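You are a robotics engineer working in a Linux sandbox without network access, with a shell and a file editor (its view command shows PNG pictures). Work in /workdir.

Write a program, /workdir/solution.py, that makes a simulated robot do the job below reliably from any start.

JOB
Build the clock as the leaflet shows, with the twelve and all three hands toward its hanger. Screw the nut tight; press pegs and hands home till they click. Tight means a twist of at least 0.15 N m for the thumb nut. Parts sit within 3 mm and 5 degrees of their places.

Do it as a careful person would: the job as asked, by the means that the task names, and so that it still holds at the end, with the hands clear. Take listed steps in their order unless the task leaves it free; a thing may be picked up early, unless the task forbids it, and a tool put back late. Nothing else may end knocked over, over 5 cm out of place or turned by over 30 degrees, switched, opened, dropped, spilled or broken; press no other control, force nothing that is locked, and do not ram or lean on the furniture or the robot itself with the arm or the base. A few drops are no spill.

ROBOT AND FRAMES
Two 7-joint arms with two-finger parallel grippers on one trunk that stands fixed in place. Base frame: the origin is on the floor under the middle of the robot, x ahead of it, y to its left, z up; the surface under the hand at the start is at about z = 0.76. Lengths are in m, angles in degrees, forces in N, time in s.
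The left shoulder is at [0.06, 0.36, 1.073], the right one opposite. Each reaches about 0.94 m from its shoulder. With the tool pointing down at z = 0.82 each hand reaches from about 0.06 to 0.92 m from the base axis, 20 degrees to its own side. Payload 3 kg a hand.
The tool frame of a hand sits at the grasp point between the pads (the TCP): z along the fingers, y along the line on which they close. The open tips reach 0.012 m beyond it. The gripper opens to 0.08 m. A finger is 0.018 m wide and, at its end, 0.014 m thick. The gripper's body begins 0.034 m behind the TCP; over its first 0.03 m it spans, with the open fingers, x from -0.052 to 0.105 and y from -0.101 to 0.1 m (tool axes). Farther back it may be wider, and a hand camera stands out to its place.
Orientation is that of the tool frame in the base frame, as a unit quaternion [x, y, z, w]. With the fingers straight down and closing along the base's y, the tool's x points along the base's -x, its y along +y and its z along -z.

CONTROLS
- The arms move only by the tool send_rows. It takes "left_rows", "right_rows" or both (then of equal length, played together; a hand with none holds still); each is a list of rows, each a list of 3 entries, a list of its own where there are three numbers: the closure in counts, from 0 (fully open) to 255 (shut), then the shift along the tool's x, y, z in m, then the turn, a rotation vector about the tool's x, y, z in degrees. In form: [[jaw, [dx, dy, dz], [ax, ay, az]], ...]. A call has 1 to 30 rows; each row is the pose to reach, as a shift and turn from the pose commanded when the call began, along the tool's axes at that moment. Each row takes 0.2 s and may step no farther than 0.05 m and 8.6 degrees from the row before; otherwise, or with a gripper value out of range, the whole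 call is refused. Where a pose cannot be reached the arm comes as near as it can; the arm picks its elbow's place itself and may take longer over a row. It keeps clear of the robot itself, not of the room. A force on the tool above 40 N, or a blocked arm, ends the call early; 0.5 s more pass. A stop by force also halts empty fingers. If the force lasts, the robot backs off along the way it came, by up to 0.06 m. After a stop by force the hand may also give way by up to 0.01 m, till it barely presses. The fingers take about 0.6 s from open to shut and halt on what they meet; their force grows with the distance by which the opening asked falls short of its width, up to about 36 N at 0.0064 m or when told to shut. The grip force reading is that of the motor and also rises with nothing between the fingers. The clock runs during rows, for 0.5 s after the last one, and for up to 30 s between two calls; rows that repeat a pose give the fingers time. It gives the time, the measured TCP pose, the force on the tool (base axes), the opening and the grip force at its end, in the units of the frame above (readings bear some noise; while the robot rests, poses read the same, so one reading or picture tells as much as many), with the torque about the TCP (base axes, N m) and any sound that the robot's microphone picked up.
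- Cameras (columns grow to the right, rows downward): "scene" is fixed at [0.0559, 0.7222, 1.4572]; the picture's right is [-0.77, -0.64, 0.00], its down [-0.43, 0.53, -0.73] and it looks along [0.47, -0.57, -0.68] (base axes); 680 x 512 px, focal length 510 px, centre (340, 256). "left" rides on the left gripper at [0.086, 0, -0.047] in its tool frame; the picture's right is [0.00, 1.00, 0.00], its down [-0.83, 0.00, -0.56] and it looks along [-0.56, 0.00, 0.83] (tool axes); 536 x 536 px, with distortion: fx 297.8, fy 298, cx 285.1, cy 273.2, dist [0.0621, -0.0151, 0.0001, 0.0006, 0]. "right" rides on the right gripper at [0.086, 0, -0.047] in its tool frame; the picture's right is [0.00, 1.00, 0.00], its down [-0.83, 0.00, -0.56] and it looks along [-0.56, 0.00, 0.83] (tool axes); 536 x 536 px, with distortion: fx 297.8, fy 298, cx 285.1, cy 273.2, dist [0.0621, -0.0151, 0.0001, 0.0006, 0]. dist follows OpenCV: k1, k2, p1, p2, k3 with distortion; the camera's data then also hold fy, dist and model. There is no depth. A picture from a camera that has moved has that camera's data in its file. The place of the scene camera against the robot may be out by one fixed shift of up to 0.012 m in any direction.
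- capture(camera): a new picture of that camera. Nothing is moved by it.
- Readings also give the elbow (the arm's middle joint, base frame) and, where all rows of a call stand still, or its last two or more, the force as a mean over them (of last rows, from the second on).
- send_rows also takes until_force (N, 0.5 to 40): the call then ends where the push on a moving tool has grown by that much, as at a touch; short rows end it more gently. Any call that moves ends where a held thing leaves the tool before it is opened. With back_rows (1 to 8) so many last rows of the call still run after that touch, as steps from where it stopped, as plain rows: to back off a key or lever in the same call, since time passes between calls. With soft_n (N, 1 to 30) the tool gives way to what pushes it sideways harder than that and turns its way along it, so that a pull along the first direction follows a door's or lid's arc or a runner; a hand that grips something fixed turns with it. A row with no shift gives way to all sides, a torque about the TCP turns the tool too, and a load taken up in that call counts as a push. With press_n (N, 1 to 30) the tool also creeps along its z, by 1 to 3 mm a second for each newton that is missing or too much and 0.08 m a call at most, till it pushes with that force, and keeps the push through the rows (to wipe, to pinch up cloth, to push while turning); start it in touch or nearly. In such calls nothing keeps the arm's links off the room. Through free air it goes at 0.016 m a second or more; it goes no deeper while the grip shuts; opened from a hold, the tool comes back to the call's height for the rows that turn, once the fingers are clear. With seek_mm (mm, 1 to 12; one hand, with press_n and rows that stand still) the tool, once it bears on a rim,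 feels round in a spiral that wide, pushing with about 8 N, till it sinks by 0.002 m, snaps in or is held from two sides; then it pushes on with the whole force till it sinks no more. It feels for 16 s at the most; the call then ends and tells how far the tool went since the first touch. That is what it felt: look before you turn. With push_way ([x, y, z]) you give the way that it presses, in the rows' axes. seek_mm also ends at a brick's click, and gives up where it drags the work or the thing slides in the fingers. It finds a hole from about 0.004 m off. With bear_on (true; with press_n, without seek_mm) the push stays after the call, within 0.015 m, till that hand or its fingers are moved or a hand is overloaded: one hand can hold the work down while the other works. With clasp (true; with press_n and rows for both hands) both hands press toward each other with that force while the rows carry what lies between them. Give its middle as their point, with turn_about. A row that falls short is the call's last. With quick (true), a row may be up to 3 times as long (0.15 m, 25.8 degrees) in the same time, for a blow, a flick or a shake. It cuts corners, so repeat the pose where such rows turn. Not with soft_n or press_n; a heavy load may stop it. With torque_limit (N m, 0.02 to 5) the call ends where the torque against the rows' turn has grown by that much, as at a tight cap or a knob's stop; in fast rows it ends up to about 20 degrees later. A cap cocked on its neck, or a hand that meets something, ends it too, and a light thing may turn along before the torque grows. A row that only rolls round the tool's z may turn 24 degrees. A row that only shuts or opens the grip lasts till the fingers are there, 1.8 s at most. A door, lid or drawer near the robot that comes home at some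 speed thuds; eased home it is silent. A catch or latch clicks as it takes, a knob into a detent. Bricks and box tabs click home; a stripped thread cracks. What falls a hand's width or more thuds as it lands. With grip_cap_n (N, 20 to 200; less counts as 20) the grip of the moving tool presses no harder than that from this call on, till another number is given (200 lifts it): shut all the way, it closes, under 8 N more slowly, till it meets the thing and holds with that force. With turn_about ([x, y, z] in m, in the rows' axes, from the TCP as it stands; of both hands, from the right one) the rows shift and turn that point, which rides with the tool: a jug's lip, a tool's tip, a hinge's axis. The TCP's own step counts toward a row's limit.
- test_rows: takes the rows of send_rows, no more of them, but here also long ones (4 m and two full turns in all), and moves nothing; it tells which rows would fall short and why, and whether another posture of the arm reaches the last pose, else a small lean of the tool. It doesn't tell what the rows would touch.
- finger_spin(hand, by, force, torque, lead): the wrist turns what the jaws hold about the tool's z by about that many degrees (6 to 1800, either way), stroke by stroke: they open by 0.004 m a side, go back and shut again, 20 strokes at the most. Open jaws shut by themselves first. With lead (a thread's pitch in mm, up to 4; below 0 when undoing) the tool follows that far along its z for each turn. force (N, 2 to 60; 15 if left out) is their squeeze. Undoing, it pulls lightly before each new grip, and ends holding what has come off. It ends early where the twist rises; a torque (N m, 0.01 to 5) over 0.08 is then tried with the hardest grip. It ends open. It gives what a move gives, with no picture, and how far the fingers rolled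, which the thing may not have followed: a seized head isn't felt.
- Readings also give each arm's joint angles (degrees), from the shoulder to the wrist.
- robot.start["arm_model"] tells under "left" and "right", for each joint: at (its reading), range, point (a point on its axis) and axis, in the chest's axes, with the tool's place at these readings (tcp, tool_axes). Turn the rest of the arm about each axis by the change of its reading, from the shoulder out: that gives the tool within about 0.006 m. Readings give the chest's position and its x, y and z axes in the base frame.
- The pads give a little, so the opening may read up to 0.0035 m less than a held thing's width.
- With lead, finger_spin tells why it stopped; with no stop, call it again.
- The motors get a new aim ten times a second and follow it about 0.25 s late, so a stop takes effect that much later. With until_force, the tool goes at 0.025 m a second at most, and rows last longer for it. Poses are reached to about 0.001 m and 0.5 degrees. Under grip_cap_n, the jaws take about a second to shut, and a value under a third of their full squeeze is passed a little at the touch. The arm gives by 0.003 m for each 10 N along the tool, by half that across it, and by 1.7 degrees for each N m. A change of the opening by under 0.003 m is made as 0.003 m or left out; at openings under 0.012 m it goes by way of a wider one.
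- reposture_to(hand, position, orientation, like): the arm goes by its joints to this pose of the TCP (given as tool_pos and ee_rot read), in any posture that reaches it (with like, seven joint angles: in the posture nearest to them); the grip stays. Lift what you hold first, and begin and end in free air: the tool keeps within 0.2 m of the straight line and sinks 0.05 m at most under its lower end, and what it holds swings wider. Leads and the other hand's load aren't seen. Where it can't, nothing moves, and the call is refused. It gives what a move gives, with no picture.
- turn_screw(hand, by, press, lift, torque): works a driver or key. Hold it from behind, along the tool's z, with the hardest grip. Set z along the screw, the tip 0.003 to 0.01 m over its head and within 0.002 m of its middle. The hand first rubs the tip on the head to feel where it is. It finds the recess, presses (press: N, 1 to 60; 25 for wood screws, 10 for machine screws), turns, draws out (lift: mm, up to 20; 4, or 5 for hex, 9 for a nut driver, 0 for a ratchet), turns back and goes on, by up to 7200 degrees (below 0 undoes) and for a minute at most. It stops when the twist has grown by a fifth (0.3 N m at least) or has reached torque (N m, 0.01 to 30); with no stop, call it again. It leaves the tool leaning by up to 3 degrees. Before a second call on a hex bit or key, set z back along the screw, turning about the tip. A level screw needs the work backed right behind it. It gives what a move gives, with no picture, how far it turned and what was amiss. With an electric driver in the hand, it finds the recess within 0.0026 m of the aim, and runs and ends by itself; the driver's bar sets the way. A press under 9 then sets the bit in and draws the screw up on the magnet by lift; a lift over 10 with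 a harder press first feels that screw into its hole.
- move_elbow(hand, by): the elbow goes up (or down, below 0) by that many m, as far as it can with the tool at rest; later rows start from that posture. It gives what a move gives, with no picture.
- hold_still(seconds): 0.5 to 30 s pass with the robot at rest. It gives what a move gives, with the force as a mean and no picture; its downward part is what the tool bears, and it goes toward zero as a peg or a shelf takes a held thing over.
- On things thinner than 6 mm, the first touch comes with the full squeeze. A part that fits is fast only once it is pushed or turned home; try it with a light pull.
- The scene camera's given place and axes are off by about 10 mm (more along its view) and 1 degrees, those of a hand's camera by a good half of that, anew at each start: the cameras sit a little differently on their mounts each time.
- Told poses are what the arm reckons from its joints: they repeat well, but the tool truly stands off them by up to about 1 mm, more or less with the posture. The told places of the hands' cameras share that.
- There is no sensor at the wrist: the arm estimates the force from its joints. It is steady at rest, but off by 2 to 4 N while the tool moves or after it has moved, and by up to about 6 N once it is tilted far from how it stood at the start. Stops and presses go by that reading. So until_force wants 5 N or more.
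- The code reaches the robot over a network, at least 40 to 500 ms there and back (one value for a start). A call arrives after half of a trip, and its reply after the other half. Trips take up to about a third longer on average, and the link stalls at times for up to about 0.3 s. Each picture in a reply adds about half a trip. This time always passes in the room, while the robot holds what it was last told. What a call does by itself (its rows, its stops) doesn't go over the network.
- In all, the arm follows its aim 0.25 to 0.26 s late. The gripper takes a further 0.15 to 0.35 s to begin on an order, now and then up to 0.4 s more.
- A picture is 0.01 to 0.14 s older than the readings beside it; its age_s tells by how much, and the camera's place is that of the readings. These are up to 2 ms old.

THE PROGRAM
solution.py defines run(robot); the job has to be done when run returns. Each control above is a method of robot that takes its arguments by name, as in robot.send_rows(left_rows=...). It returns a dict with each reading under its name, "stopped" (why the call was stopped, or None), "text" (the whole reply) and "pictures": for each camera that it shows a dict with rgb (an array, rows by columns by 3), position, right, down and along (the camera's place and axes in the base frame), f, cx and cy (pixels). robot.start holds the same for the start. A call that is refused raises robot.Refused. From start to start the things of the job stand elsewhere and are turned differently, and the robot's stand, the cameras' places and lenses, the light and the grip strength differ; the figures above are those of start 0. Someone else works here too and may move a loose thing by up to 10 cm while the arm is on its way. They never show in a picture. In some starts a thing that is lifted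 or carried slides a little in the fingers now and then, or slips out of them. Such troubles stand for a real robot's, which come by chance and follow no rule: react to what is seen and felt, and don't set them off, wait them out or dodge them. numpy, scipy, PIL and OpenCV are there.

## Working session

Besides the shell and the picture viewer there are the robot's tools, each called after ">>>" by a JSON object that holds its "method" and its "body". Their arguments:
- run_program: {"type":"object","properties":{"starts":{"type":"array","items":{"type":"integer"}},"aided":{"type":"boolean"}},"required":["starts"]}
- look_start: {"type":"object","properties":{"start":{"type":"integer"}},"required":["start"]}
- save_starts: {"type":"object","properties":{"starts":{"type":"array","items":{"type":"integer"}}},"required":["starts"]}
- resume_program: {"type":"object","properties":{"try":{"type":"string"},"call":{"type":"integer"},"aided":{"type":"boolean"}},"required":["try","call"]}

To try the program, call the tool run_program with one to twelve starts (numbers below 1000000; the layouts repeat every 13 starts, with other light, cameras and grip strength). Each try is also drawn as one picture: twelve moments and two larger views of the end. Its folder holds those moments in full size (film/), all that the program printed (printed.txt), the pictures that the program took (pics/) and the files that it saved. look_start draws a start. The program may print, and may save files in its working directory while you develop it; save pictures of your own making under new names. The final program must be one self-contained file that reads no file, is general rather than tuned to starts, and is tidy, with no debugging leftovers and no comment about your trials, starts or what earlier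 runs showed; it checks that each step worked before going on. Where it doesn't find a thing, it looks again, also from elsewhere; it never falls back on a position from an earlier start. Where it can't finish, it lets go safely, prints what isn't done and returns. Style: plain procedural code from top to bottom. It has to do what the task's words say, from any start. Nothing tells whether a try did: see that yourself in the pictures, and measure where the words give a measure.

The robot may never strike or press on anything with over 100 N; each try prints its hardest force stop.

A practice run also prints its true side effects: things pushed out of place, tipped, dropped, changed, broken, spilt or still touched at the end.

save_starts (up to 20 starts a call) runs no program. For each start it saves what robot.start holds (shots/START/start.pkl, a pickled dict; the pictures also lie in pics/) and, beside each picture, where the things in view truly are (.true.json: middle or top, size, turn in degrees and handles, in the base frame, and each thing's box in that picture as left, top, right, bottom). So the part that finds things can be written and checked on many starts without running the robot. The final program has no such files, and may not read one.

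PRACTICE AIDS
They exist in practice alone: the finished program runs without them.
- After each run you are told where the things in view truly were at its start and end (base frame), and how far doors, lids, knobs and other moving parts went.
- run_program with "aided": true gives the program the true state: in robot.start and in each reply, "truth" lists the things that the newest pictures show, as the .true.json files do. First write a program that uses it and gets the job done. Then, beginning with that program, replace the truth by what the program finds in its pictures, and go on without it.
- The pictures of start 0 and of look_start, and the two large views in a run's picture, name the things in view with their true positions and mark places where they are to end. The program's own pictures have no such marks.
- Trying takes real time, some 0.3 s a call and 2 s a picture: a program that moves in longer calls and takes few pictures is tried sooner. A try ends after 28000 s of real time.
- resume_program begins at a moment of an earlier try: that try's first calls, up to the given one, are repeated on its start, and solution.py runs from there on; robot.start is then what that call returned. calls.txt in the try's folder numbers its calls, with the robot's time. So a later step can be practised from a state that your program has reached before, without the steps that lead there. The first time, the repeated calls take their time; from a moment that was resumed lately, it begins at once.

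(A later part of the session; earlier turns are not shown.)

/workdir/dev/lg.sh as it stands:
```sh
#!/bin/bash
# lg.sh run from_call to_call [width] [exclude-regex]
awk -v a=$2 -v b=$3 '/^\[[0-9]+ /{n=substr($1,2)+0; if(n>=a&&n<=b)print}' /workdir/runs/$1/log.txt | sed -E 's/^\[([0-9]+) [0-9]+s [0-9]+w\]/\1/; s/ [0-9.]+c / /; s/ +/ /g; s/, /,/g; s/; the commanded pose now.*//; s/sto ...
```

```bash
cd /workdir; cat dev/src/e_find.py; cat dev/debug.py
```

```text
# ---------------------------------------------------------------- finding the board

def view_pose(target, distance, yaw, pitch):
    """The tool pose from which the hand camera looks at a point."""
    axes = attitude(yaw, pitch)
    return target - axes @ (distance * np.array([-0.56, 0, 0.83]) + CAMERA_AT), axes


def look_from(arm, poses):
    """Take a picture from the first of these poses that is free and in reach; None if none is."""
    points = carried_points(arm)
    for at, axes in poses:
        placed = points @ axes.T + at
        if 'at' in board and min(clearances(placed, obstacles()).min(), room_to_furniture(placed)) < 0.008:
            continue
        joints = posture_for(arm, at, axes)
        if joints is not None:
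            travel(arm, joints, axes)
            return look(arm)
    return None


def balance_white(views, points):
    """Scale a camera's colours so that the mat, seen at these points, is grey."""
    state = arms[views[0]['arm']]
    samples = [sample(view, points) for view in views]
    middle = np.median(np.concatenate([colours[seen] for colours, seen in samples]), axis=0)
    state['balance'] = (state['balance'] * middle[1] / middle).astype(np.float32)


def spot_board(view):
    """Make out the peg tray and the case in an overhead picture. Returns whether both show."""
    step, mat_height = 0.002, TABLE_HEIGHT - TABLE_TOP
    points = plane_points(np.array([0.55, 0, mat_height + TRAY_TOP]), np.eye(3), (0.35, 0.55), step)
    balance_white([view], points[100:250, 100:400])
    colours, seen = sample(view, points)
    light, redness, yellowness = tints(colours)
    usual = np.median(light[100:250, 100:400][seen[100:250, 100:400]])
    wood = seen & (redness > 0.1) & (yellowness > 0.1) & (light > usual - 0.4)
    wood = cv2.morphologyEx(ndimage.binary_fill_holes(wood).astype(np.uint8), cv2.MORPH_OPEN, disc(7))
    brown = (seen & (redness > 0.1) & (light < usual - 0.15)).astype(np.float32)
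    ring = disc(0.088 / step).astype(np.float32)
    roundness = cv2.filter2D(brown + np.float32(0.3) * ~seen, -1, ring / ring.sum(),
                             borderType=cv2.BORDER_CONSTANT)
    for outline in cv2.findContours(wood, cv2.RETR_EXTERNAL, cv2.CHAIN_APPROX_NONE)[0]:
        corners = points[outline[:, 0, 1], outline[:, 0, 0], :2].astype(np.float32)
        centre, sides, slant = cv2.minAreaRect(corners)
        if np.abs(np.sort(sides) - [2 * TRAY[2], 2 * TRAY[3]]).max() < 0.015 and roundness.max() > 0.5:
            case = points[np.unravel_index(roundness.argmax(), roundness.shape)]
            axes = turn(Z, wrap(slant + (90 if sides[0] > sides[1] else 0), 180))
            board.update(at=np.array([*centre, mat_height]), axes=axes, hanger=axes[:, 0])
            board['shaft'] = at_height(rays_to_height(camera_pose(view)[0], case, CASE_RIM / 2), 0)
            return True
    return False


def find_board():
    for arm in ARMS:
        set_opening(arm, FULL_OPENING)
    for x, y in ((0.52, -0.06), (0.58, -0.15), (0.46, -0.1), (0.52, 0.04), (0.5, -0.3)):
        view = look_from('right', [(np.array([x, y, 1.11]), attitude(0, 30))])
        if view and spot_board(view):
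            return
    raise Setback('the peg tray and the case are not in sight')


def fit_holes(views, pattern, at, yaw, slack, tolerance, calibration=None):
    """Fit a level pattern of holes to the dark spots in the views.

    `slack` tells how far x, y, z and yaw may change. With a calibration, that of the camera is
    fitted too. Returns position, yaw, calibration and the number of spots that agree.
    """
    start = np.r_[at, yaw, [] if calibration is None else calibration]
    slack = np.r_[slack, [] if calibration is None else [0.02] * 3 + [2] * 3]
    half = np.abs(pattern[:, :2]).max(0) + tolerance + 0.008

    def holes(values):
        return pattern @ turn(Z, values[3]).T + values[:3]

    pixels = []
    for view in views:
        spots = np.reshape(dark_spots(view, at, turn(Z, yaw), half), (-1, 3))
        apart = norm(spots[:, None] - holes(start), axis=2)
        near = apart.min(1) < tolerance
        pixels.append((view, project(view, spots[near]), apart.argmin(1)[near]))

    def residuals(values):
        trial = None if calibration is None else values[4:]
        return np.concatenate([(project(view, holes(values)[which], trial) - seen).ravel() * 2
                               for view, seen, which in pixels] + [(values - start) / slack])

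    fit = least_squares(residuals, start, loss='soft_l1', x_scale=slack)
    misses = norm(fit.fun[:-len(start)].reshape(-1, 2), axis=1) / 2
    return fit.x[:3], fit.x[3], fit.x[4:], int(np.sum(misses < 2))


def calibrate(arm):
    """Find how the camera sits on the hand, from the tray's holes seen from several sides.

    The first arm fixes the board frame; the other one's readings are shifted to agree with it.
    """
    state, views, offsets = arms[arm], [], []
    set_opening(arm, FULL_OPENING)
    for aside, yaw, pitch, distance in ((0.13, 0, 25, 0.24), (-0.13, 0, 25, 0.24), (0, -35, 10, 0.16),
                                        (0, 10, -5, 0.15), (0, 45, 32, 0.17), (0, 80, 0, 0.15), (0, 115, 22, 0.17)):
        target = from_board(0, aside if arm == ARMS[0] else max(aside, 0), TRAY_TOP)
        view = look_from(arm, [view_pose(target, distance, -SIDE[arm] * (yaw + extra), lean)
                               for extra in (0, 20, -20) for lean in (pitch, pitch / 2, 0)])
        if view:
            views.append(view)
            offsets.append(view['at'] - tool_pose(arm)[0])
    if len(views) < 4:
        raise Setback(f'the {arm} arm cannot look at the tray from enough sides')
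    offset = np.mean(offsets, axis=0)
    for view in views:
        view['at'] = view['at'] - offset
    balance_white(views, plane_points(from_board(-0.13, -0.02, 0), board['axes'], (0.055, 0.14), 0.003))
    at, yaw = from_board(0, 0, TRAY_TOP), heading(board['axes'][:, 0])
    slack = [0.03, 0.03, 0.00002, 10 if arm == ARMS[0] else 0.02]
    for tolerance in (0.021, 0.008, 0.002):
        at, yaw, state['calibration'], count = fit_holes(
            views, TRAY_HOLES, at, yaw, slack, tolerance, state['calibration'])
    if count < 4 * len(views):
        raise Setback(f'the {arm} camera does not make out the holes of the tray')
    if arm == ARMS[0]:
        board.update(at=at - TRAY_TOP * Z, axes=turn(Z, yaw))
    state['offset'] = state['offset'] + offset + level(at - board['at'])


# ---------------------------------------------------------------- finding the clock

def shaft_shape():
    """The shaft and what there is of gold round it at this stage, from the mat's level up."""
    fitted = board['fitted']
    foot = 47 if 'dial' in fitted else 29 if 'rubber washer' in fitted else 26
    rings = [piece + SEATS[name] * Z for name in ('brass washer', 'nut') if name in fitted
             for piece in KINDS[name]['shape']]
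    return rings + [lathe((4, foot), (4, 59)), WHITE_STEP, lathe((1.5, 69), (1.5, 77))]


def screen_off(patch, shape, at, axes):
    """Leave out of a patch what this shape may cover."""
    covered = (silhouette(patch, shape, at, axes) > 0.1).astype(np.uint8)
    patch['seen'] = patch['seen'] & (cv2.dilate(covered, disc(0.0008 / patch['step'])) == 0)
    patch['mask'] = patch['mask'] * patch['seen']


def locate_shaft(views, search=0.0):
    """Measure where the shaft stands. Returns whether the pictures bear it out."""
    shape, guess = shaft_shape(), board['shaft']
    patches = []
    for view in views:
        patch = make_patch(view, guess + 0.055 * Z, 'gold', 0.034 + search, 0.0004 + search / 40)
        load = arms[view['arm']]['load']
        if load:
            screen_off(patch, KINDS[load['kind']]['shape'], view['at'] + view['axes'] @ load['at'],
                       view['axes'] @ load['axes'])
        for name, seat in SEATS.items():
            if name in POINTERS and name in board['fitted']:
                screen_off(patch, KINDS[name]['shape'], guess + seat * Z, turn(Z, heading(board['hanger'])))
        patches.append(patch)
    span = np.linspace(-1, 1, 9) * max(search, 0.004)
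    start = min(guess + grid_points(span, span, [0]),
                key=lambda at: np.sum(mismatch(patches, shape, at, np.eye(3)) ** 2))
    at, axes, _ = fit_pose(patches, shape, at_height(start, 0), np.eye(3), [0.01, 0.01, 0.0003, 0, 0, 0])
    found = overlap(patches, shape, at, axes) > 0.45
    if found:
        if 'face' in board:
            board['face'] = board['face'] + level(at - guess)
        board['shaft'] = at
    return found


def locate_hanger(view):
    """Find the way from the shaft to the brass hanger. Returns whether it shows."""
    bearings = np.radians(np.arange(0, 360, 0.25))
    ways = np.c_[np.cos(bearings), np.sin(bearings), 0 * bearings]
    radii = np.linspace(0.097, 0.126, 30)
    colours, seen = sample(view, at_height(board['shaft'], HANGER_TOP) + ways[:, None] * radii[:, None])
    gold = colour_mask(colours, seen, 'gold', 0.001).mean(1)
    share = ndimage.uniform_filter1d(gold, 52, mode='wrap')
    near = ways @ ways[share.argmax()] > np.cos(np.radians(8.5))
    if share.max() < 0.5 or seen[near].mean() < 0.98:
        return False
    board['hanger'] = unit(gold[near] @ ways[near])
    return True


def flower_heading(views, face, yaw):
    """At which of twelve headings, 30 degrees apart, the blue flower is; None if glare hides it."""
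    headings = yaw + np.arange(0, 360, 30)
    points = np.concatenate([plane_points(face + turn(Z, way) @ X * 0.038, np.eye(3), 0.008, 0.001)
                             for way in headings])
    blueness = np.zeros(12)
    for view in views:
        colours, seen = sample(view, points)
        tint = np.where(seen, -tints(colours)[2], np.nan).reshape(12, -1).mean(1)
        if np.isfinite(tint).sum() > 3:
            blueness = np.fmax(blueness, tint - np.nanpercentile(tint, 70))
    second, first = np.sort(blueness)[-2:]
    return wrap(headings[blueness.argmax()]) if first > max(0.12, second + 0.07) else None


def measure_dial(views, face, expected=None):
    """The dial's pose from a rough place of its face, or None.

    The holes give its heading but for whole hours. The flower tells the twelve, or else the
    heading that is expected.
    """
    spots = [spot - face for view in views for spot in dark_spots(view, face, np.eye(3), 0.09)]
    phases = [np.exp(12j * np.radians(heading(spot))) for spot in spots if abs(norm(spot) - HOLE_RING) < 0.012]
    yaw = np.angle(np.sum(phases), deg=True) / 12
    for tolerance in (0.016, 0.003):
        face, yaw, _, count = fit_holes(views, DIAL_HOLES, face, yaw, [0.02, 0.02, 0.005, 20], tolerance)
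    twelve = flower_heading(views, face, yaw)
    if twelve is None and expected is not None and abs(wrap(yaw - expected, 30)) < 6:
        twelve = expected + wrap(yaw - expected, 30)
    return (face + 0.005 * Z, turn(Z, twelve)) if count >= 6 and twelve is not None else None


def spot_rim(views):
    """About where the face of the loose dial is, by its blue rim; or None."""
    step = 0.002
    points = plane_points(from_board(0, 0.25, 0.008), board['axes'], (0.35, 0.7), step)
    rim = disc(0.096 / step) - np.pad(disc(0.086 / step), 5)
    blue = np.max([colour_mask(*sample(view, points), 'blue', step) for view in views], axis=0)
    share = cv2.filter2D(blue, -1, rim / np.float32(rim.sum()), borderType=cv2.BORDER_CONSTANT)
    return points[np.unravel_index(share.argmax(), share.shape)] if share.max() > 0.12 else None


# ---------------------------------------------------------------- finding loose parts

def come_to_ground(eye, point):
    """The place on this line of sight that lies just over the tray, the mat or the like."""
    for top in sorted({solid[5] for solid in supports()}, reverse=True):
        spot = rays_to_height(eye, point, top + 0.005)
        if ground_height(spot) >= top:
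            break
    return spot


def sightings_in(view, colour, centre, half):
    """Places where a patch of this colour is thick enough for a head or a hub, with its size."""
    step = 0.001
    points = plane_points(at_height(centre, 0.005), board['axes'], half, step)
    mask = fill_holes(colour_mask(*sample(view, points), colour, step)) > 0.5
    depth = cv2.distanceTransform(mask.astype(np.uint8), cv2.DIST_L2, 5) * step
    peaks = (depth > 0.0036) & (depth < 0.022) & (depth >= cv2.dilate(depth, disc(6)) - 0.0003)
    labels, count = ndimage.label(peaks, np.ones((3, 3)))
    eye = camera_pose(view)[0]
    middles = np.round(ndimage.center_of_mass(peaks, labels, range(1, count + 1))).astype(int)
    return [(depth[row, column], come_to_ground(eye, points[row, column])) for row, column in middles]


def could_be_loose(spot):
    """Whether a part might lie here, and not a piece of the clock, the leaflet or the floor."""
    x, y, _ = to_board(spot)
    from_shaft = level(spot - board['shaft'])
    on_hanger = 0.08 < from_shaft @ board['hanger'] < 0.148 and norm(np.cross(from_shaft, board['hanger'])) < 0.02
    on_leaflet = x > 0.2 and y > 0.1
    seated = any(norm(level(spot - hole_at(hour))) < 0.011 for hour in board['pegs'])
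    return (x > TABLE_EDGE - 0.003 and y > TABLE_END and norm(from_shaft) > 0.022
            and not (on_hanger or on_leaflet or seated))


def resting_poses(name, spot):
    """The ways in which such a part can lie at a place, as (shape, position, axes)."""
    kind, ground = KINDS[name], ground_height(spot)
    shape = kind['shape']
    flat, side = (at_height(spot, ground + kind[size] / 2) for size in ('height', 'width'))
    if 'washer' in name:
        on_post = min(norm(to_board(spot)[:2] - centre) for centre in POSTS) < 0.008
        return [(shape, flat + on_post * POST_TOP * Z, np.eye(3))]
    if name == 'nut':
        return [(shape, flat, np.eye(3))] + [(shape, side, turn(Z, yaw) @ turn(Y, 90)) for yaw in range(0, 180, 30)]
    if 'peg' in name:
        poses = [(shape, side, turn(Z, yaw) @ turn(Y, 90)) for yaw in range(0, 360, 20)]
        return poses + [([PEG_HEAD], flat, np.eye(3)) if ground > 0.005 else (shape, flat, turn(X, 180))]
    dip = np.degrees(kind['width'] / 2 / reach_of(shape))
    rolls = ((flat, np.eye(3)), (flat, turn(Y, 1.1 * dip) @ turn(X, 180)),
             (side, turn(Y, dip) @ turn(X, 90)), (side, turn(Y, dip) @ turn(X, -90)))
    return [(shape, at, turn(Z, yaw) @ roll) for yaw in range(0, 360, 5) for at, roll in rolls]


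def near_a_step(spot):
    tops = {ground_height(spot + shift) for shift in grid_points([-0.014, 0, 0.014], [-0.014, 0, 0.014], [0])}
    return len(tops) > 1


def peg_kind(hour):
    return 'red peg' if hour % 3 == 0 else 'gold peg'


def still_loose(name):
    if 'peg' in name:
        return any(peg_kind(hour) == name for hour in range(1, 13) if hour not in board['pegs'])
    return name not in board['fitted']


def identify(views, colour, spot):
    """The part of this colour that best explains what the views show at a place; or None."""
    def in_sight(view):
        return sample(view, plane_points(spot, np.eye(3), 0.006, 0.003))[1].mean() > 0.7

    views = sorted(filter(in_sight, views), key=lambda view: norm(camera_pose(view)[0] - spot))[:3]
    if not views:
        return None
    uneven = near_a_step(spot)
    guesses = []
    for name, kind in KINDS.items():
        if kind['colour'] != colour or not still_loose(name):
            continue
        half = 0.094 if name in POINTERS else 0.028
        patches = [make_patch(view, spot, colour, half, 0.001) for view in views]
        blank = sum(np.sum((patch['mask'] * patch['weight']) ** 2) for patch in patches)
        poses = sorted(resting_poses(name, spot), key=lambda pose: np.sum(mismatch(patches, *pose) ** 2))
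        tried = []
        for shape, at, axes in poses:
            if len(tried) < 5 and all(norm(rotation_vector(axes @ other.T)) > 25 for other in tried):
                tried.append(axes)
                slack = [0.01, 0.01, 0.004 if uneven else 0.001, 1, 1, 30]
                at, axes, left = fit_pose(patches, shape, at, axes, slack, rounds=5)
                guesses.append((blank - left, name, shape, at, tried[-1], axes))
    if not guesses:
        return None
    _, name, shape, at, rest, axes = max(guesses, key=lambda guess: guess[0])
    step = 0.0005 if norm(camera_pose(views[0])[0] - spot) < 0.2 else 0.0008
    patches = [make_patch(view, at, colour, reach_of(shape) + 0.008, step) for view in views]
    axes = axes @ align(rest[2], axes[2])
    at, axes, left = fit_pose(patches, shape, at, axes, [0.01, 0.01, 0.003 if uneven else 0.001, 0, 0, 30])
    tilted = fit_pose(patches, shape, at, axes, [0.01, 0.01, 0.003, 12, 12, 30])
    if left - tilted[2] > (0.15 if uneven else 0.4) * left and norm(rotation_vector(tilted[1] @ axes.T)) > 6:
        at, axes, _ = tilted
    quality = overlap(patches, shape, at, axes)
    return {'kind': name, 'at': at, 'axes': axes, 'quality': quality} if quality > 0.5 else None


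def covered_by_part(spot, found):
    solids = [solid for part in found for solid in part_solids(part)]
    return bool(solids) and outline_distance(to_board(spot), solids).min() < 0.004


def find_parts(views, colours, centre, half):
    """All loose parts of these colours that the views show in a stretch of the table."""
    found = []
    for colour in colours:
        sightings = [each for view in views for each in sightings_in(view, colour, centre, half)]
        tried, same_colour = [], []
        for _, spot in sorted(sightings, key=lambda sighting: -sighting[0]):
            fresh = all(norm(spot - other) > 0.006 for other in tried) and not covered_by_part(spot, same_colour)
            if fresh and could_be_loose(spot):
                tried.append(spot)
                part = identify(views, colour, spot)
                if part and could_be_loose(part['at']) and not covered_by_part(part['at'], same_colour):
                    same_colour.append(part)
        found += same_colour
    return found


def survey(closely=False):
    """Look over the whole work place and list the loose parts anew. Returns the views."""
    if closely:
        stations = [(x, y, 0.24) for y in np.arange(-0.3, 0.7, 0.16) for x in (-0.14, 0.1)]
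    else:
        stations = [(-0.04, y, 0.33) for y in (-0.2, -0.02, 0.17, 0.33, 0.52)]
    views = []
    for x, y, distance in stations:
        arm = 'right' if y < 0.2 else 'left'
        if reading(arm, 'finger_gap') < FULL_OPENING - 0.005:
            set_opening(arm, FULL_OPENING)
        views.append(look_from(arm, [view_pose(from_board(x + (30 - pitch) * 0.002, y, 0), distance, yaw, pitch)
                                     for yaw in (0, -40, 40) for pitch in (30, 20, 10, 0)]))
    views = [view for view in views if view]
    inspected = [part for part in parts if part.get('looks')]
    parts.clear()
    face = None if 'dial' in board['fitted'] else spot_rim(views)
    if face is not None:
        pose = measure_dial(views, face)
        at, axes = pose or (face + 0.005 * Z, np.eye(3))
        parts.append({'kind': 'dial', 'at': at, 'axes': axes, 'twelve known': bool(pose)})
    for part in find_parts(views, ('gold', 'red', 'black'), from_board(0.03, 0.17, 0), (0.28, 0.64)):
        # What was seen from close by is trusted more, as long as the part has kept its place.
        parts.append(next((old for old in inspected if norm(old['at'] - part['at']) < 0.005), part))
    return views


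# ================= development hooks (not part of the final program)
import pickle as _pk, time as _tm, traceback as _tb
_log=open('log.txt','w',buffering=1); _D={'n':0,'calls':0,'t0':_tm.time(),'truth':None}
np.set_printoptions(suppress=True,precision=4,linewidth=200)
def _L(*a): print(f"[{_D['calls']} {robot_state['readings']['time']:.0f}s {_tm.time()-_D['t0']:.0f}w]",*a,file=_log)
def _mm(v): return str((np.asarray(v)*1000).round(1).tolist())
_call=call
def call(control,**k):
    _D['calls']+=1
    r=_call(control,**k)
    if control=='capture': _D['truth']=r.get('truth'); _D['rgb']=r['pictures'][k['camera']]['rgb']
    else:
        x=[l[:200] for l in r['text'].split('\n') if not any(l.startswith(p) for p in ('left','right','chest','time','stops so'))]
        h=k.get('hand') or ('left' if 'left_rows' in k else 'right')
        if x or 'press_n' in k: _L('   ',control,h,{a:b for a,b in k.items() if a in ('press_n','seek_mm','until_force')},r[h+'_tool_pos'],'F',r[h+'_force'],'gap',r[h+'_finger_gap'],x)
    return r
_look=look
def look(arm):
    v=_look(arm); _D['n']+=1; v['n']=_D['n']; v['truth']=_D['truth']
    d={k:x for k,x in v.items() if k not in ('rgb','open')}
    d.update(png=cv2.imencode('.png',_D['rgb'][...,::-1])[1],arms=arms,board=board,parts=parts,call=_D['calls'],joints={h:reading(h,'joint angles') for h in ARMS})
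    _pk.dump(d,open(f"v{_D['n']:03d}.pkl",'wb')); return v
def _centre(name,at,axes):
    if 'peg' in name: return at-0.0035*axes[:,2]
    if name in POINTERS: return at+axes[:,0]*{'hour hand':.0213,'minute hand':.0363,'second hand':.0388}[name]
    return at-0.004*Z if name=='dial' else at
def _err(name,at,axes,truth=None):
    c=_centre(name,at,axes); key={'gold peg':'gold hour','red peg':'red hour'}.get(name,name)
    T=[t for t in (truth or _D['truth'] or []) if key in t['name'] and 'centre' in t]
    s=f"{name} b{_mm(to_board(at))} up{axes[2,2]:.2f} hd{heading(axes[:,0] if name in POINTERS or name=='dial' else -axes[:,2]):.1f}"
    if T:
        t=min(T,key=lambda t:norm(c-t['centre'])); s+=f" err{_mm(c-t['centre'])} true yaw{wrap(t.get('yaw',0)+90):.0f} tilt{t.get('tilt')}"
    return s
def _wrap(name,after=None,before=None):
    f=globals()[name]
    def g(*a,**k):
        if before: before(*a,**k)
        t=_tm.process_time(); r=f(*a,**k)
        if after: _L(name,f'v{_D["n"]} {_tm.process_time()-t:.1f}c',after(r,*a,**k))
        return r
    globals()[name]=g
def _held(arm):
    l=arms[arm]['load']; return f"{arm} hold{_mm(l['at'])} ax{l['axes'][:,2].round(2)} "+_err(l['kind'],arms[arm]['at']+arms[arm]['axes']@l['at'],arms[arm]['axes']@l['axes'])
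def _ypr(R): y,p,r=Rotation.from_matrix(R@np.diag([-1.,1,-1])).as_euler('ZYX',degrees=True); return [round(y),round(p),round(-r)]
_wrap('calibrate',lambda r,h:f"{h} {_mm(arms[h]['calibration'][:3])} {arms[h]['calibration'][3:].round(2)} off{_mm(arms[h]['offset'])} board{board['at']} {heading(board['axes'][:,0]):.2f}")
_wrap('survey',lambda r,*a:''.join('\n      '+_err(p['kind'],p['at'],p['axes'],[t for v in r for t in v['truth'] or []])+f" q{p.get('quality',0):.2f}" for p in parts))
_wrap('look_again',lambda r,p,v:_err(p['kind'],p['at'],p['axes'])+f" q{p.get('quality',0):.2f} n{len(v)}")
_wrap('plan_grip',lambda r,*a:f"{r['arm']} {r['use']} c{r['cost']:.1f} {_ypr(r['axes'])} b{_mm(to_board(r['at']))} w{r['width']} o{r['opening']:.3f}")
_wrap('pick_up',lambda r,*a,**k:f"{a[1]['arm']} {a[1]['use']} gap {reading(a[1]['arm'],'finger_gap')}")
_wrap('look_again_at_dial',lambda r,p,v:_err(p['kind'],p['at'],p['axes']))
_wrap('see_load',lambda r,v:_held(v['arm']),lambda v:_L('  prior',_held(v['arm'])))
_wrap('see_held_dial',lambda r,v:_held(v['arm']),lambda v:_L('  prior',_held(v['arm'])))
_wrap('locate_shaft',lambda r,*a:f"{r} {board['shaft']}")
_wrap('locate_hanger',lambda r,*a:f"{r} {heading(board['hanger']):.2f}")
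_wrap('track_dial',lambda r,*a:f"{board['face']} {board['twelve']:.2f}")
_wrap('seen_on_shaft',lambda r,n,v:r and _err(n,*r))
_wrap('peg_stands',lambda r,a,h:f"{h} {r}")
for _n in ('put_down','hand_over','press_from_above','turn_to_hanger','tip_over','step_aside'): _wrap(_n,lambda r,*a:f"{a[0]} {r}")
_wrap('attempt',lambda r,s,x:f"==== {s.__name__} {x} {r}")
_print=print
def print(*a,**k):
    if 'file' not in k: _L('PRINT',*a)
    _print(*a,**k)
_run=run
def run(robot):
    try: _run(robot)
    except Exception: _print(_tb.format_exc()[-1200:]); _L(_tb.format_exc())
```

```bash
cd /workdir; cat dev/src/c_shapes.py; grep -n "Setback\|slipped" runs/028_start9/log.txt | cut -c1-200; ls runs/028_start9 | head
```

```text
# ---------------------------------------------------------------- outlines of the parts

def lathe(*profile):
    """A convex body of revolution about z, from (radius, height) pairs in millimetres."""
    around = np.linspace(0, 2 * np.pi, 20, endpoint=False)
    return np.concatenate([np.c_[r * np.cos(around), r * np.sin(around), np.full(20, z)]
                           for r, z in profile]) / 1000


def blade(height, *profile):
    """A flat, convex strip along x, from (distance, half width) pairs in millimetres."""
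    return np.array([[x, side * half, height + rise] for x, half in profile
                     for side in (-1, 1) for rise in (0, 1)]) / 1000


# Each part's frame lies in the middle of its head or hub: z is up on the clock, x along a blade.
PEG_HEAD = lathe((7, -6), (7, 3), (4.5, 6))
PEG_CAP = lathe((7, 3), (4.5, 6))        # an upright peg's sides look dark
PEG = [PEG_HEAD, lathe((3, -6), (3, -12), (2, -13))]
HUB = lathe((7.5, -4.5), (7.5, 4.5))
WHITE_STEP = lathe((2.8, 59), (2.8, 69))        # on the shaft; it hides the gold behind it
KINDS = {
    'rubber washer': {'colour': 'black', 'width': 0.026, 'height': 0.003,
                      'shape': [lathe((13, -1.5), (13, 1.5))]},
    'brass washer': {'colour': 'gold', 'width': 0.024, 'height': 0.002,
                     'shape': [lathe((12, -1), (12, 1))]},
    'nut': {'colour': 'gold', 'width': 0.027, 'height': 0.009,
            'shape': [lathe((13, -4.5), (13, 4.5))]},
    'red peg': {'colour': 'red', 'width': 0.014, 'height': 0.012, 'shape': PEG},
    'gold peg': {'colour': 'gold', 'width': 0.014, 'height': 0.012, 'shape': PEG},
    'hour hand': {'colour': 'black', 'width': 0.015, 'height': 0.009,
                  'shape': [HUB, blade(-4.5, (0, 2), (30, 1.8)),
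                            blade(-4.5, (26, 1.5), (36, 5.5), (50, 0))]},
    'minute hand': {'colour': 'black', 'width': 0.015, 'height': 0.009,
                    'shape': [HUB, blade(-4.5, (0, 2), (50, 1.6)),
                              blade(-4.5, (45, 1.5), (58, 4), (80, 0))]},
    'second hand': {'colour': 'red', 'width': 0.013, 'height': 0.010,
                    'shape': [lathe((6.5, -5), (6.5, 3), (3, 5)), blade(-5, (0, 2), (70, 1.3), (84, 0))]},
    'dial': {'colour': 'blue', 'width': 0.042, 'height': 0.010,
             'shape': [lathe((21, -5), (21, 5)), lathe((95, -13), (95, -5))]},
}
POINTERS = ('hour hand', 'minute hand', 'second hand')
LOOK_ALIKES = {'nut': 'brass washer', 'brass washer': 'nut',
               'hour hand': 'minute hand', 'minute hand': 'hour hand',
               'red peg': 'second hand', 'second hand': 'red peg'}
STEM_WIDTH, PEG_LENGTH = 0.006, 0.019
# How high over the mat the middle of each part sits on the shaft.
SEATS = {'rubber washer': 0.0275, 'dial': 0.042, 'brass washer': 0.048, 'nut': 0.053,
         'hour hand': 0.063, 'minute hand': 0.073, 'second hand': 0.083}
# A blurred edge shows in a mask as this power of the share that the part fills.
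EDGE_POWER = {'gold': 2.7, 'red': 2.3, 'black': 1.2}


def reach_of(shape):
    return max(norm(piece, axis=1).max() for piece in shape)


def make_patch(view, centre, colour, half, step):
    """The colour mask round a point, as a small pinhole camera aimed at that point sees it."""
    eye, camera_axes = camera_pose(view)
    distance = norm(centre - eye)
    along = (centre - eye) / distance
    right = unit(np.cross(camera_axes[:, 1], along))
    down = np.cross(along, right)
    points = plane_points(centre, np.c_[down, right], half, step)
    colours, seen = sample(view, points)
    mask = fill_holes(colour_mask(colours, seen, colour, step))
    seen &= ~hidden(eye, points, centre, colour)
    grain = max(distance / view['focal'][0], 0.0005)
    blur = max(0.7, 0.8 * grain / step)
    return {'eye': eye, 'axes': np.c_[right, down, along], 'scale': distance / step, 'step': step,
            'mask': mask * seen, 'seen': seen,
            'response': np.linspace(0, 1, 256, dtype=np.float32) ** EDGE_POWER[colour],
            'blur': cv2.getGaussianKernel(2 * int(2.5 * blur + 0.5) + 1, blur),
            'weight': float(0.5 * np.sqrt(step * 0.0005) / grain)}


def silhouette(patch, shape, at, axes):
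    """The mask that a shape in this pose would give."""
    size, fine = len(patch['mask']), 2
    canvas = np.zeros((size * fine, size * fine), np.uint8)
    for piece in shape:
        local = (piece @ axes.T + at - patch['eye']) @ patch['axes']
        pixels = local[:, :2] / local[:, 2:] * patch['scale'] * fine + (size * fine - 1) / 2
        hull = cv2.convexHull(np.round(16 * pixels).astype(np.int32))
        cv2.fillConvexPoly(canvas, hull, 0 if piece is WHITE_STEP else 255, shift=4)
    drawn = cv2.resize(canvas, (size, size), interpolation=cv2.INTER_AREA)
    drawn = cv2.sepFilter2D(drawn, -1, patch['blur'], patch['blur'])
    return cv2.LUT(drawn, patch['response']) * patch['seen']


def mismatch(patches, shape, at, axes):
    return np.concatenate([(silhouette(patch, shape, at, axes) - patch['mask']).ravel() * patch['weight']
                           for patch in patches])


def overlap(patches, shape, at, axes):
    """How well the masks agree with a pose close to its outline, from 0 to 1."""
    both = either = 1e-9
    for patch in patches:
        drawn = silhouette(patch, shape, at, axes)
        near = cv2.dilate((drawn > 0.2).astype(np.uint8), disc(0.003 / patch['step']))
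        both += np.minimum(drawn, patch['mask']).sum() * patch['weight']
        either += (np.maximum(drawn, patch['mask']) * near).sum() * patch['weight']
    return both / either if either > 1 else 0


def fit_pose(patches, shape, at, axes, slack, frame=np.eye(3), rounds=8):
    """Move a shape till it matches the patches. Returns its pose and what is left unexplained.

    `slack` tells how far it may be from the given pose: three shifts and three turns along the
    axes of `frame`. Where it is 0 the pose is held.
    """
    slack = np.array(slack, float)
    free = np.flatnonzero(slack)
    probes = np.repeat([patches[0]['step'], np.degrees(patches[0]['step'] / reach_of(shape))], 3)

    def pose(change):
        return at + frame @ change[:3], turn(frame @ change[3:], 1) @ axes

    def residuals(change):
        return np.r_[mismatch(patches, shape, *pose(change)), change[free] / slack[free]]

    change = np.zeros(6)
    left = residuals(change)
    for _ in range(rounds):
        slopes = np.array([residuals(change + probe / 2) - residuals(change - probe / 2)
                           for probe in np.diag(probes)[free]])
        step = np.zeros(6)
        step[free] = -np.linalg.solve(slopes @ slopes.T, slopes @ left) * probes[free]
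        share, tried = min(((k, residuals(change + k * step)) for k in (0.5, 1, 2.5)),
                           key=lambda option: option[1] @ option[1])
        if tried @ tried > left @ left - 0.02:
            break
        change, left = change + share * step, tried
    return (*pose(change), float(left @ left))
125:[273 714s 1136w] PRINT Setback: the nut slipped out of the fingers.
151:[323 1106s 1817w] PRINT Setback: the nut slipped out of the fingers.
177:[371 1497s 2483w] PRINT Setback: the nut slipped out of the fingers.
203:[419 1890s 3247w] PRINT Setback: the nut slipped out of the fingers.
calls.txt
film
film.png
log.txt
pics
printed.txt
solution.py
v001.pkl
v002.pkl
v003.pkl
```

```bash
cd /workdir; dev/lg.sh 028_start9 230 330 260 "locate_shaft|prior" | head -70; cat runs/028_start9/printed.txt | tail -20
```

```text
231 look_again v54 nut b[-156.1,125.2,5.5] up1.00 hd-169.4 err[-0.2,-0.7,1.5] true yaw43 tilt180 q0.97 n1
231 plan_grip v54 right fit c0.1 [0,0,0] b[-156.1,125.2,14.5] w0.027 o0.035
234 look_again v55 nut b[-156.2,125.4,5.0] up1.00 hd60.8 err[-0.2,-0.6,0.9] true yaw43 tilt180 q0.96 n2
234 plan_grip v55 right fit c0.0 [0,0,0] b[-156.2,125.4,14.0] w0.027 o0.035
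238 pick_up v55 right fit gap 0.0251
242 see_load v56 right hold[-0.3,-0.1,8.9] ax[-0.02 -0. -1. ] nut b[-60.0,225.8,108.1] up1.00 hd-100.0 err[0.1,-0.2,2.1] true yaw133 tilt180
247 right {uf6} [0.5707,0.1002,0.8423] F [-0.3,-1.0,1.9] gap 0.0251 ["TOUCH r11
251 finger_spin right {} [0.5707,0.0984,0.8358] F [0.6,-0.7,1.1] gap 0.0394 ['fingers rolled: 1070.0','strokes: 7']
253 finger_spin right {} [0.5699,0.0992,0.8336] F [-0.3,0.3,0.1] gap 0.0394 ['fingers rolled: 900.0','strokes: 6']
255 finger_spin right {} [0.569,0.0996,0.8331] F [1.2,-0.7,1.2] gap 0.0405 ['fingers rolled: 900.0','strokes: 6']
257 finger_spin right {} [0.5693,0.0991,0.8339] F [-0.1,-0.6,0.6] gap 0.0405 ['fingers rolled: 900.0','strokes: 6']
259 finger_spin right {} [0.5691,0.0984,0.8336] F [0.4,0.2,1.2] gap 0.0405 ['fingers rolled: 900.0','strokes: 6']
266 seen_on_shaft v59 nut b[-59.6,224.6,57.4] up1.00 hd-123.4 err[-0.6,0.6,4.4] true yaw144 tilt180
273 right {uf8} [0.57,0.1013,0.8422] F [-1.4,-0.6,6.0] gap 0.0046 ['stopped in row 2 (right hand): the force on the tool passed its limit at 40 N (the readings are from after the stop); the commanded pose is now the measured one']
273 PRINT Setback: the nut slipped out of the fingers.
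283 step_aside v63 right True
287 survey v65 
291 seen_on_shaft v67 nut b[-60.1,225.5,57.4] up1.00 hd-158.5 err[-0.1,-0.5,4.4] true yaw146 tilt180
295 seen_on_shaft v69 nut b[-60.4,225.6,58.0] up1.00 hd-170.1 err[-0.4,-0.4,5.0] true yaw146 tilt180
301 finger_spin right {} [0.5704,0.1001,0.8348] F [0.2,0.0,1.3] gap 0.0408 ['fingers rolled: 980.0','strokes: 6']
303 finger_spin right {} [0.5698,0.0983,0.833] F [0.4,0.2,0.7] gap 0.0408 ['fingers rolled: 900.0','strokes: 6']
305 finger_spin right {} [0.5702,0.0997,0.8325] F [0.0,0.3,1.0] gap 0.0413 ['fingers rolled: 900.0','strokes: 6']
307 finger_spin right {} [0.5698,0.0992,0.8313] F [0.4,0.1,0.4] gap 0.0413 ['fingers rolled: 900.0','strokes: 6']
309 finger_spin right {} [0.5701,0.0997,0.8329] F [-0.1,0.6,0.2] gap 0.041 ['fingers rolled: 900.0','strokes: 6']
316 seen_on_shaft v72 nut b[-59.3,224.2,58.9] up1.00 hd121.2 err[-0.2,0.2,5.8] true yaw-117 tilt180
323 PRINT Setback: the nut slipped out of the fingers.
Setback: the nut slipped out of the fingers.
Setback: the nut slipped out of the fingers.
Setback: the nut slipped out of the fingers.
Setback: the nut slipped out of the fingers.
```

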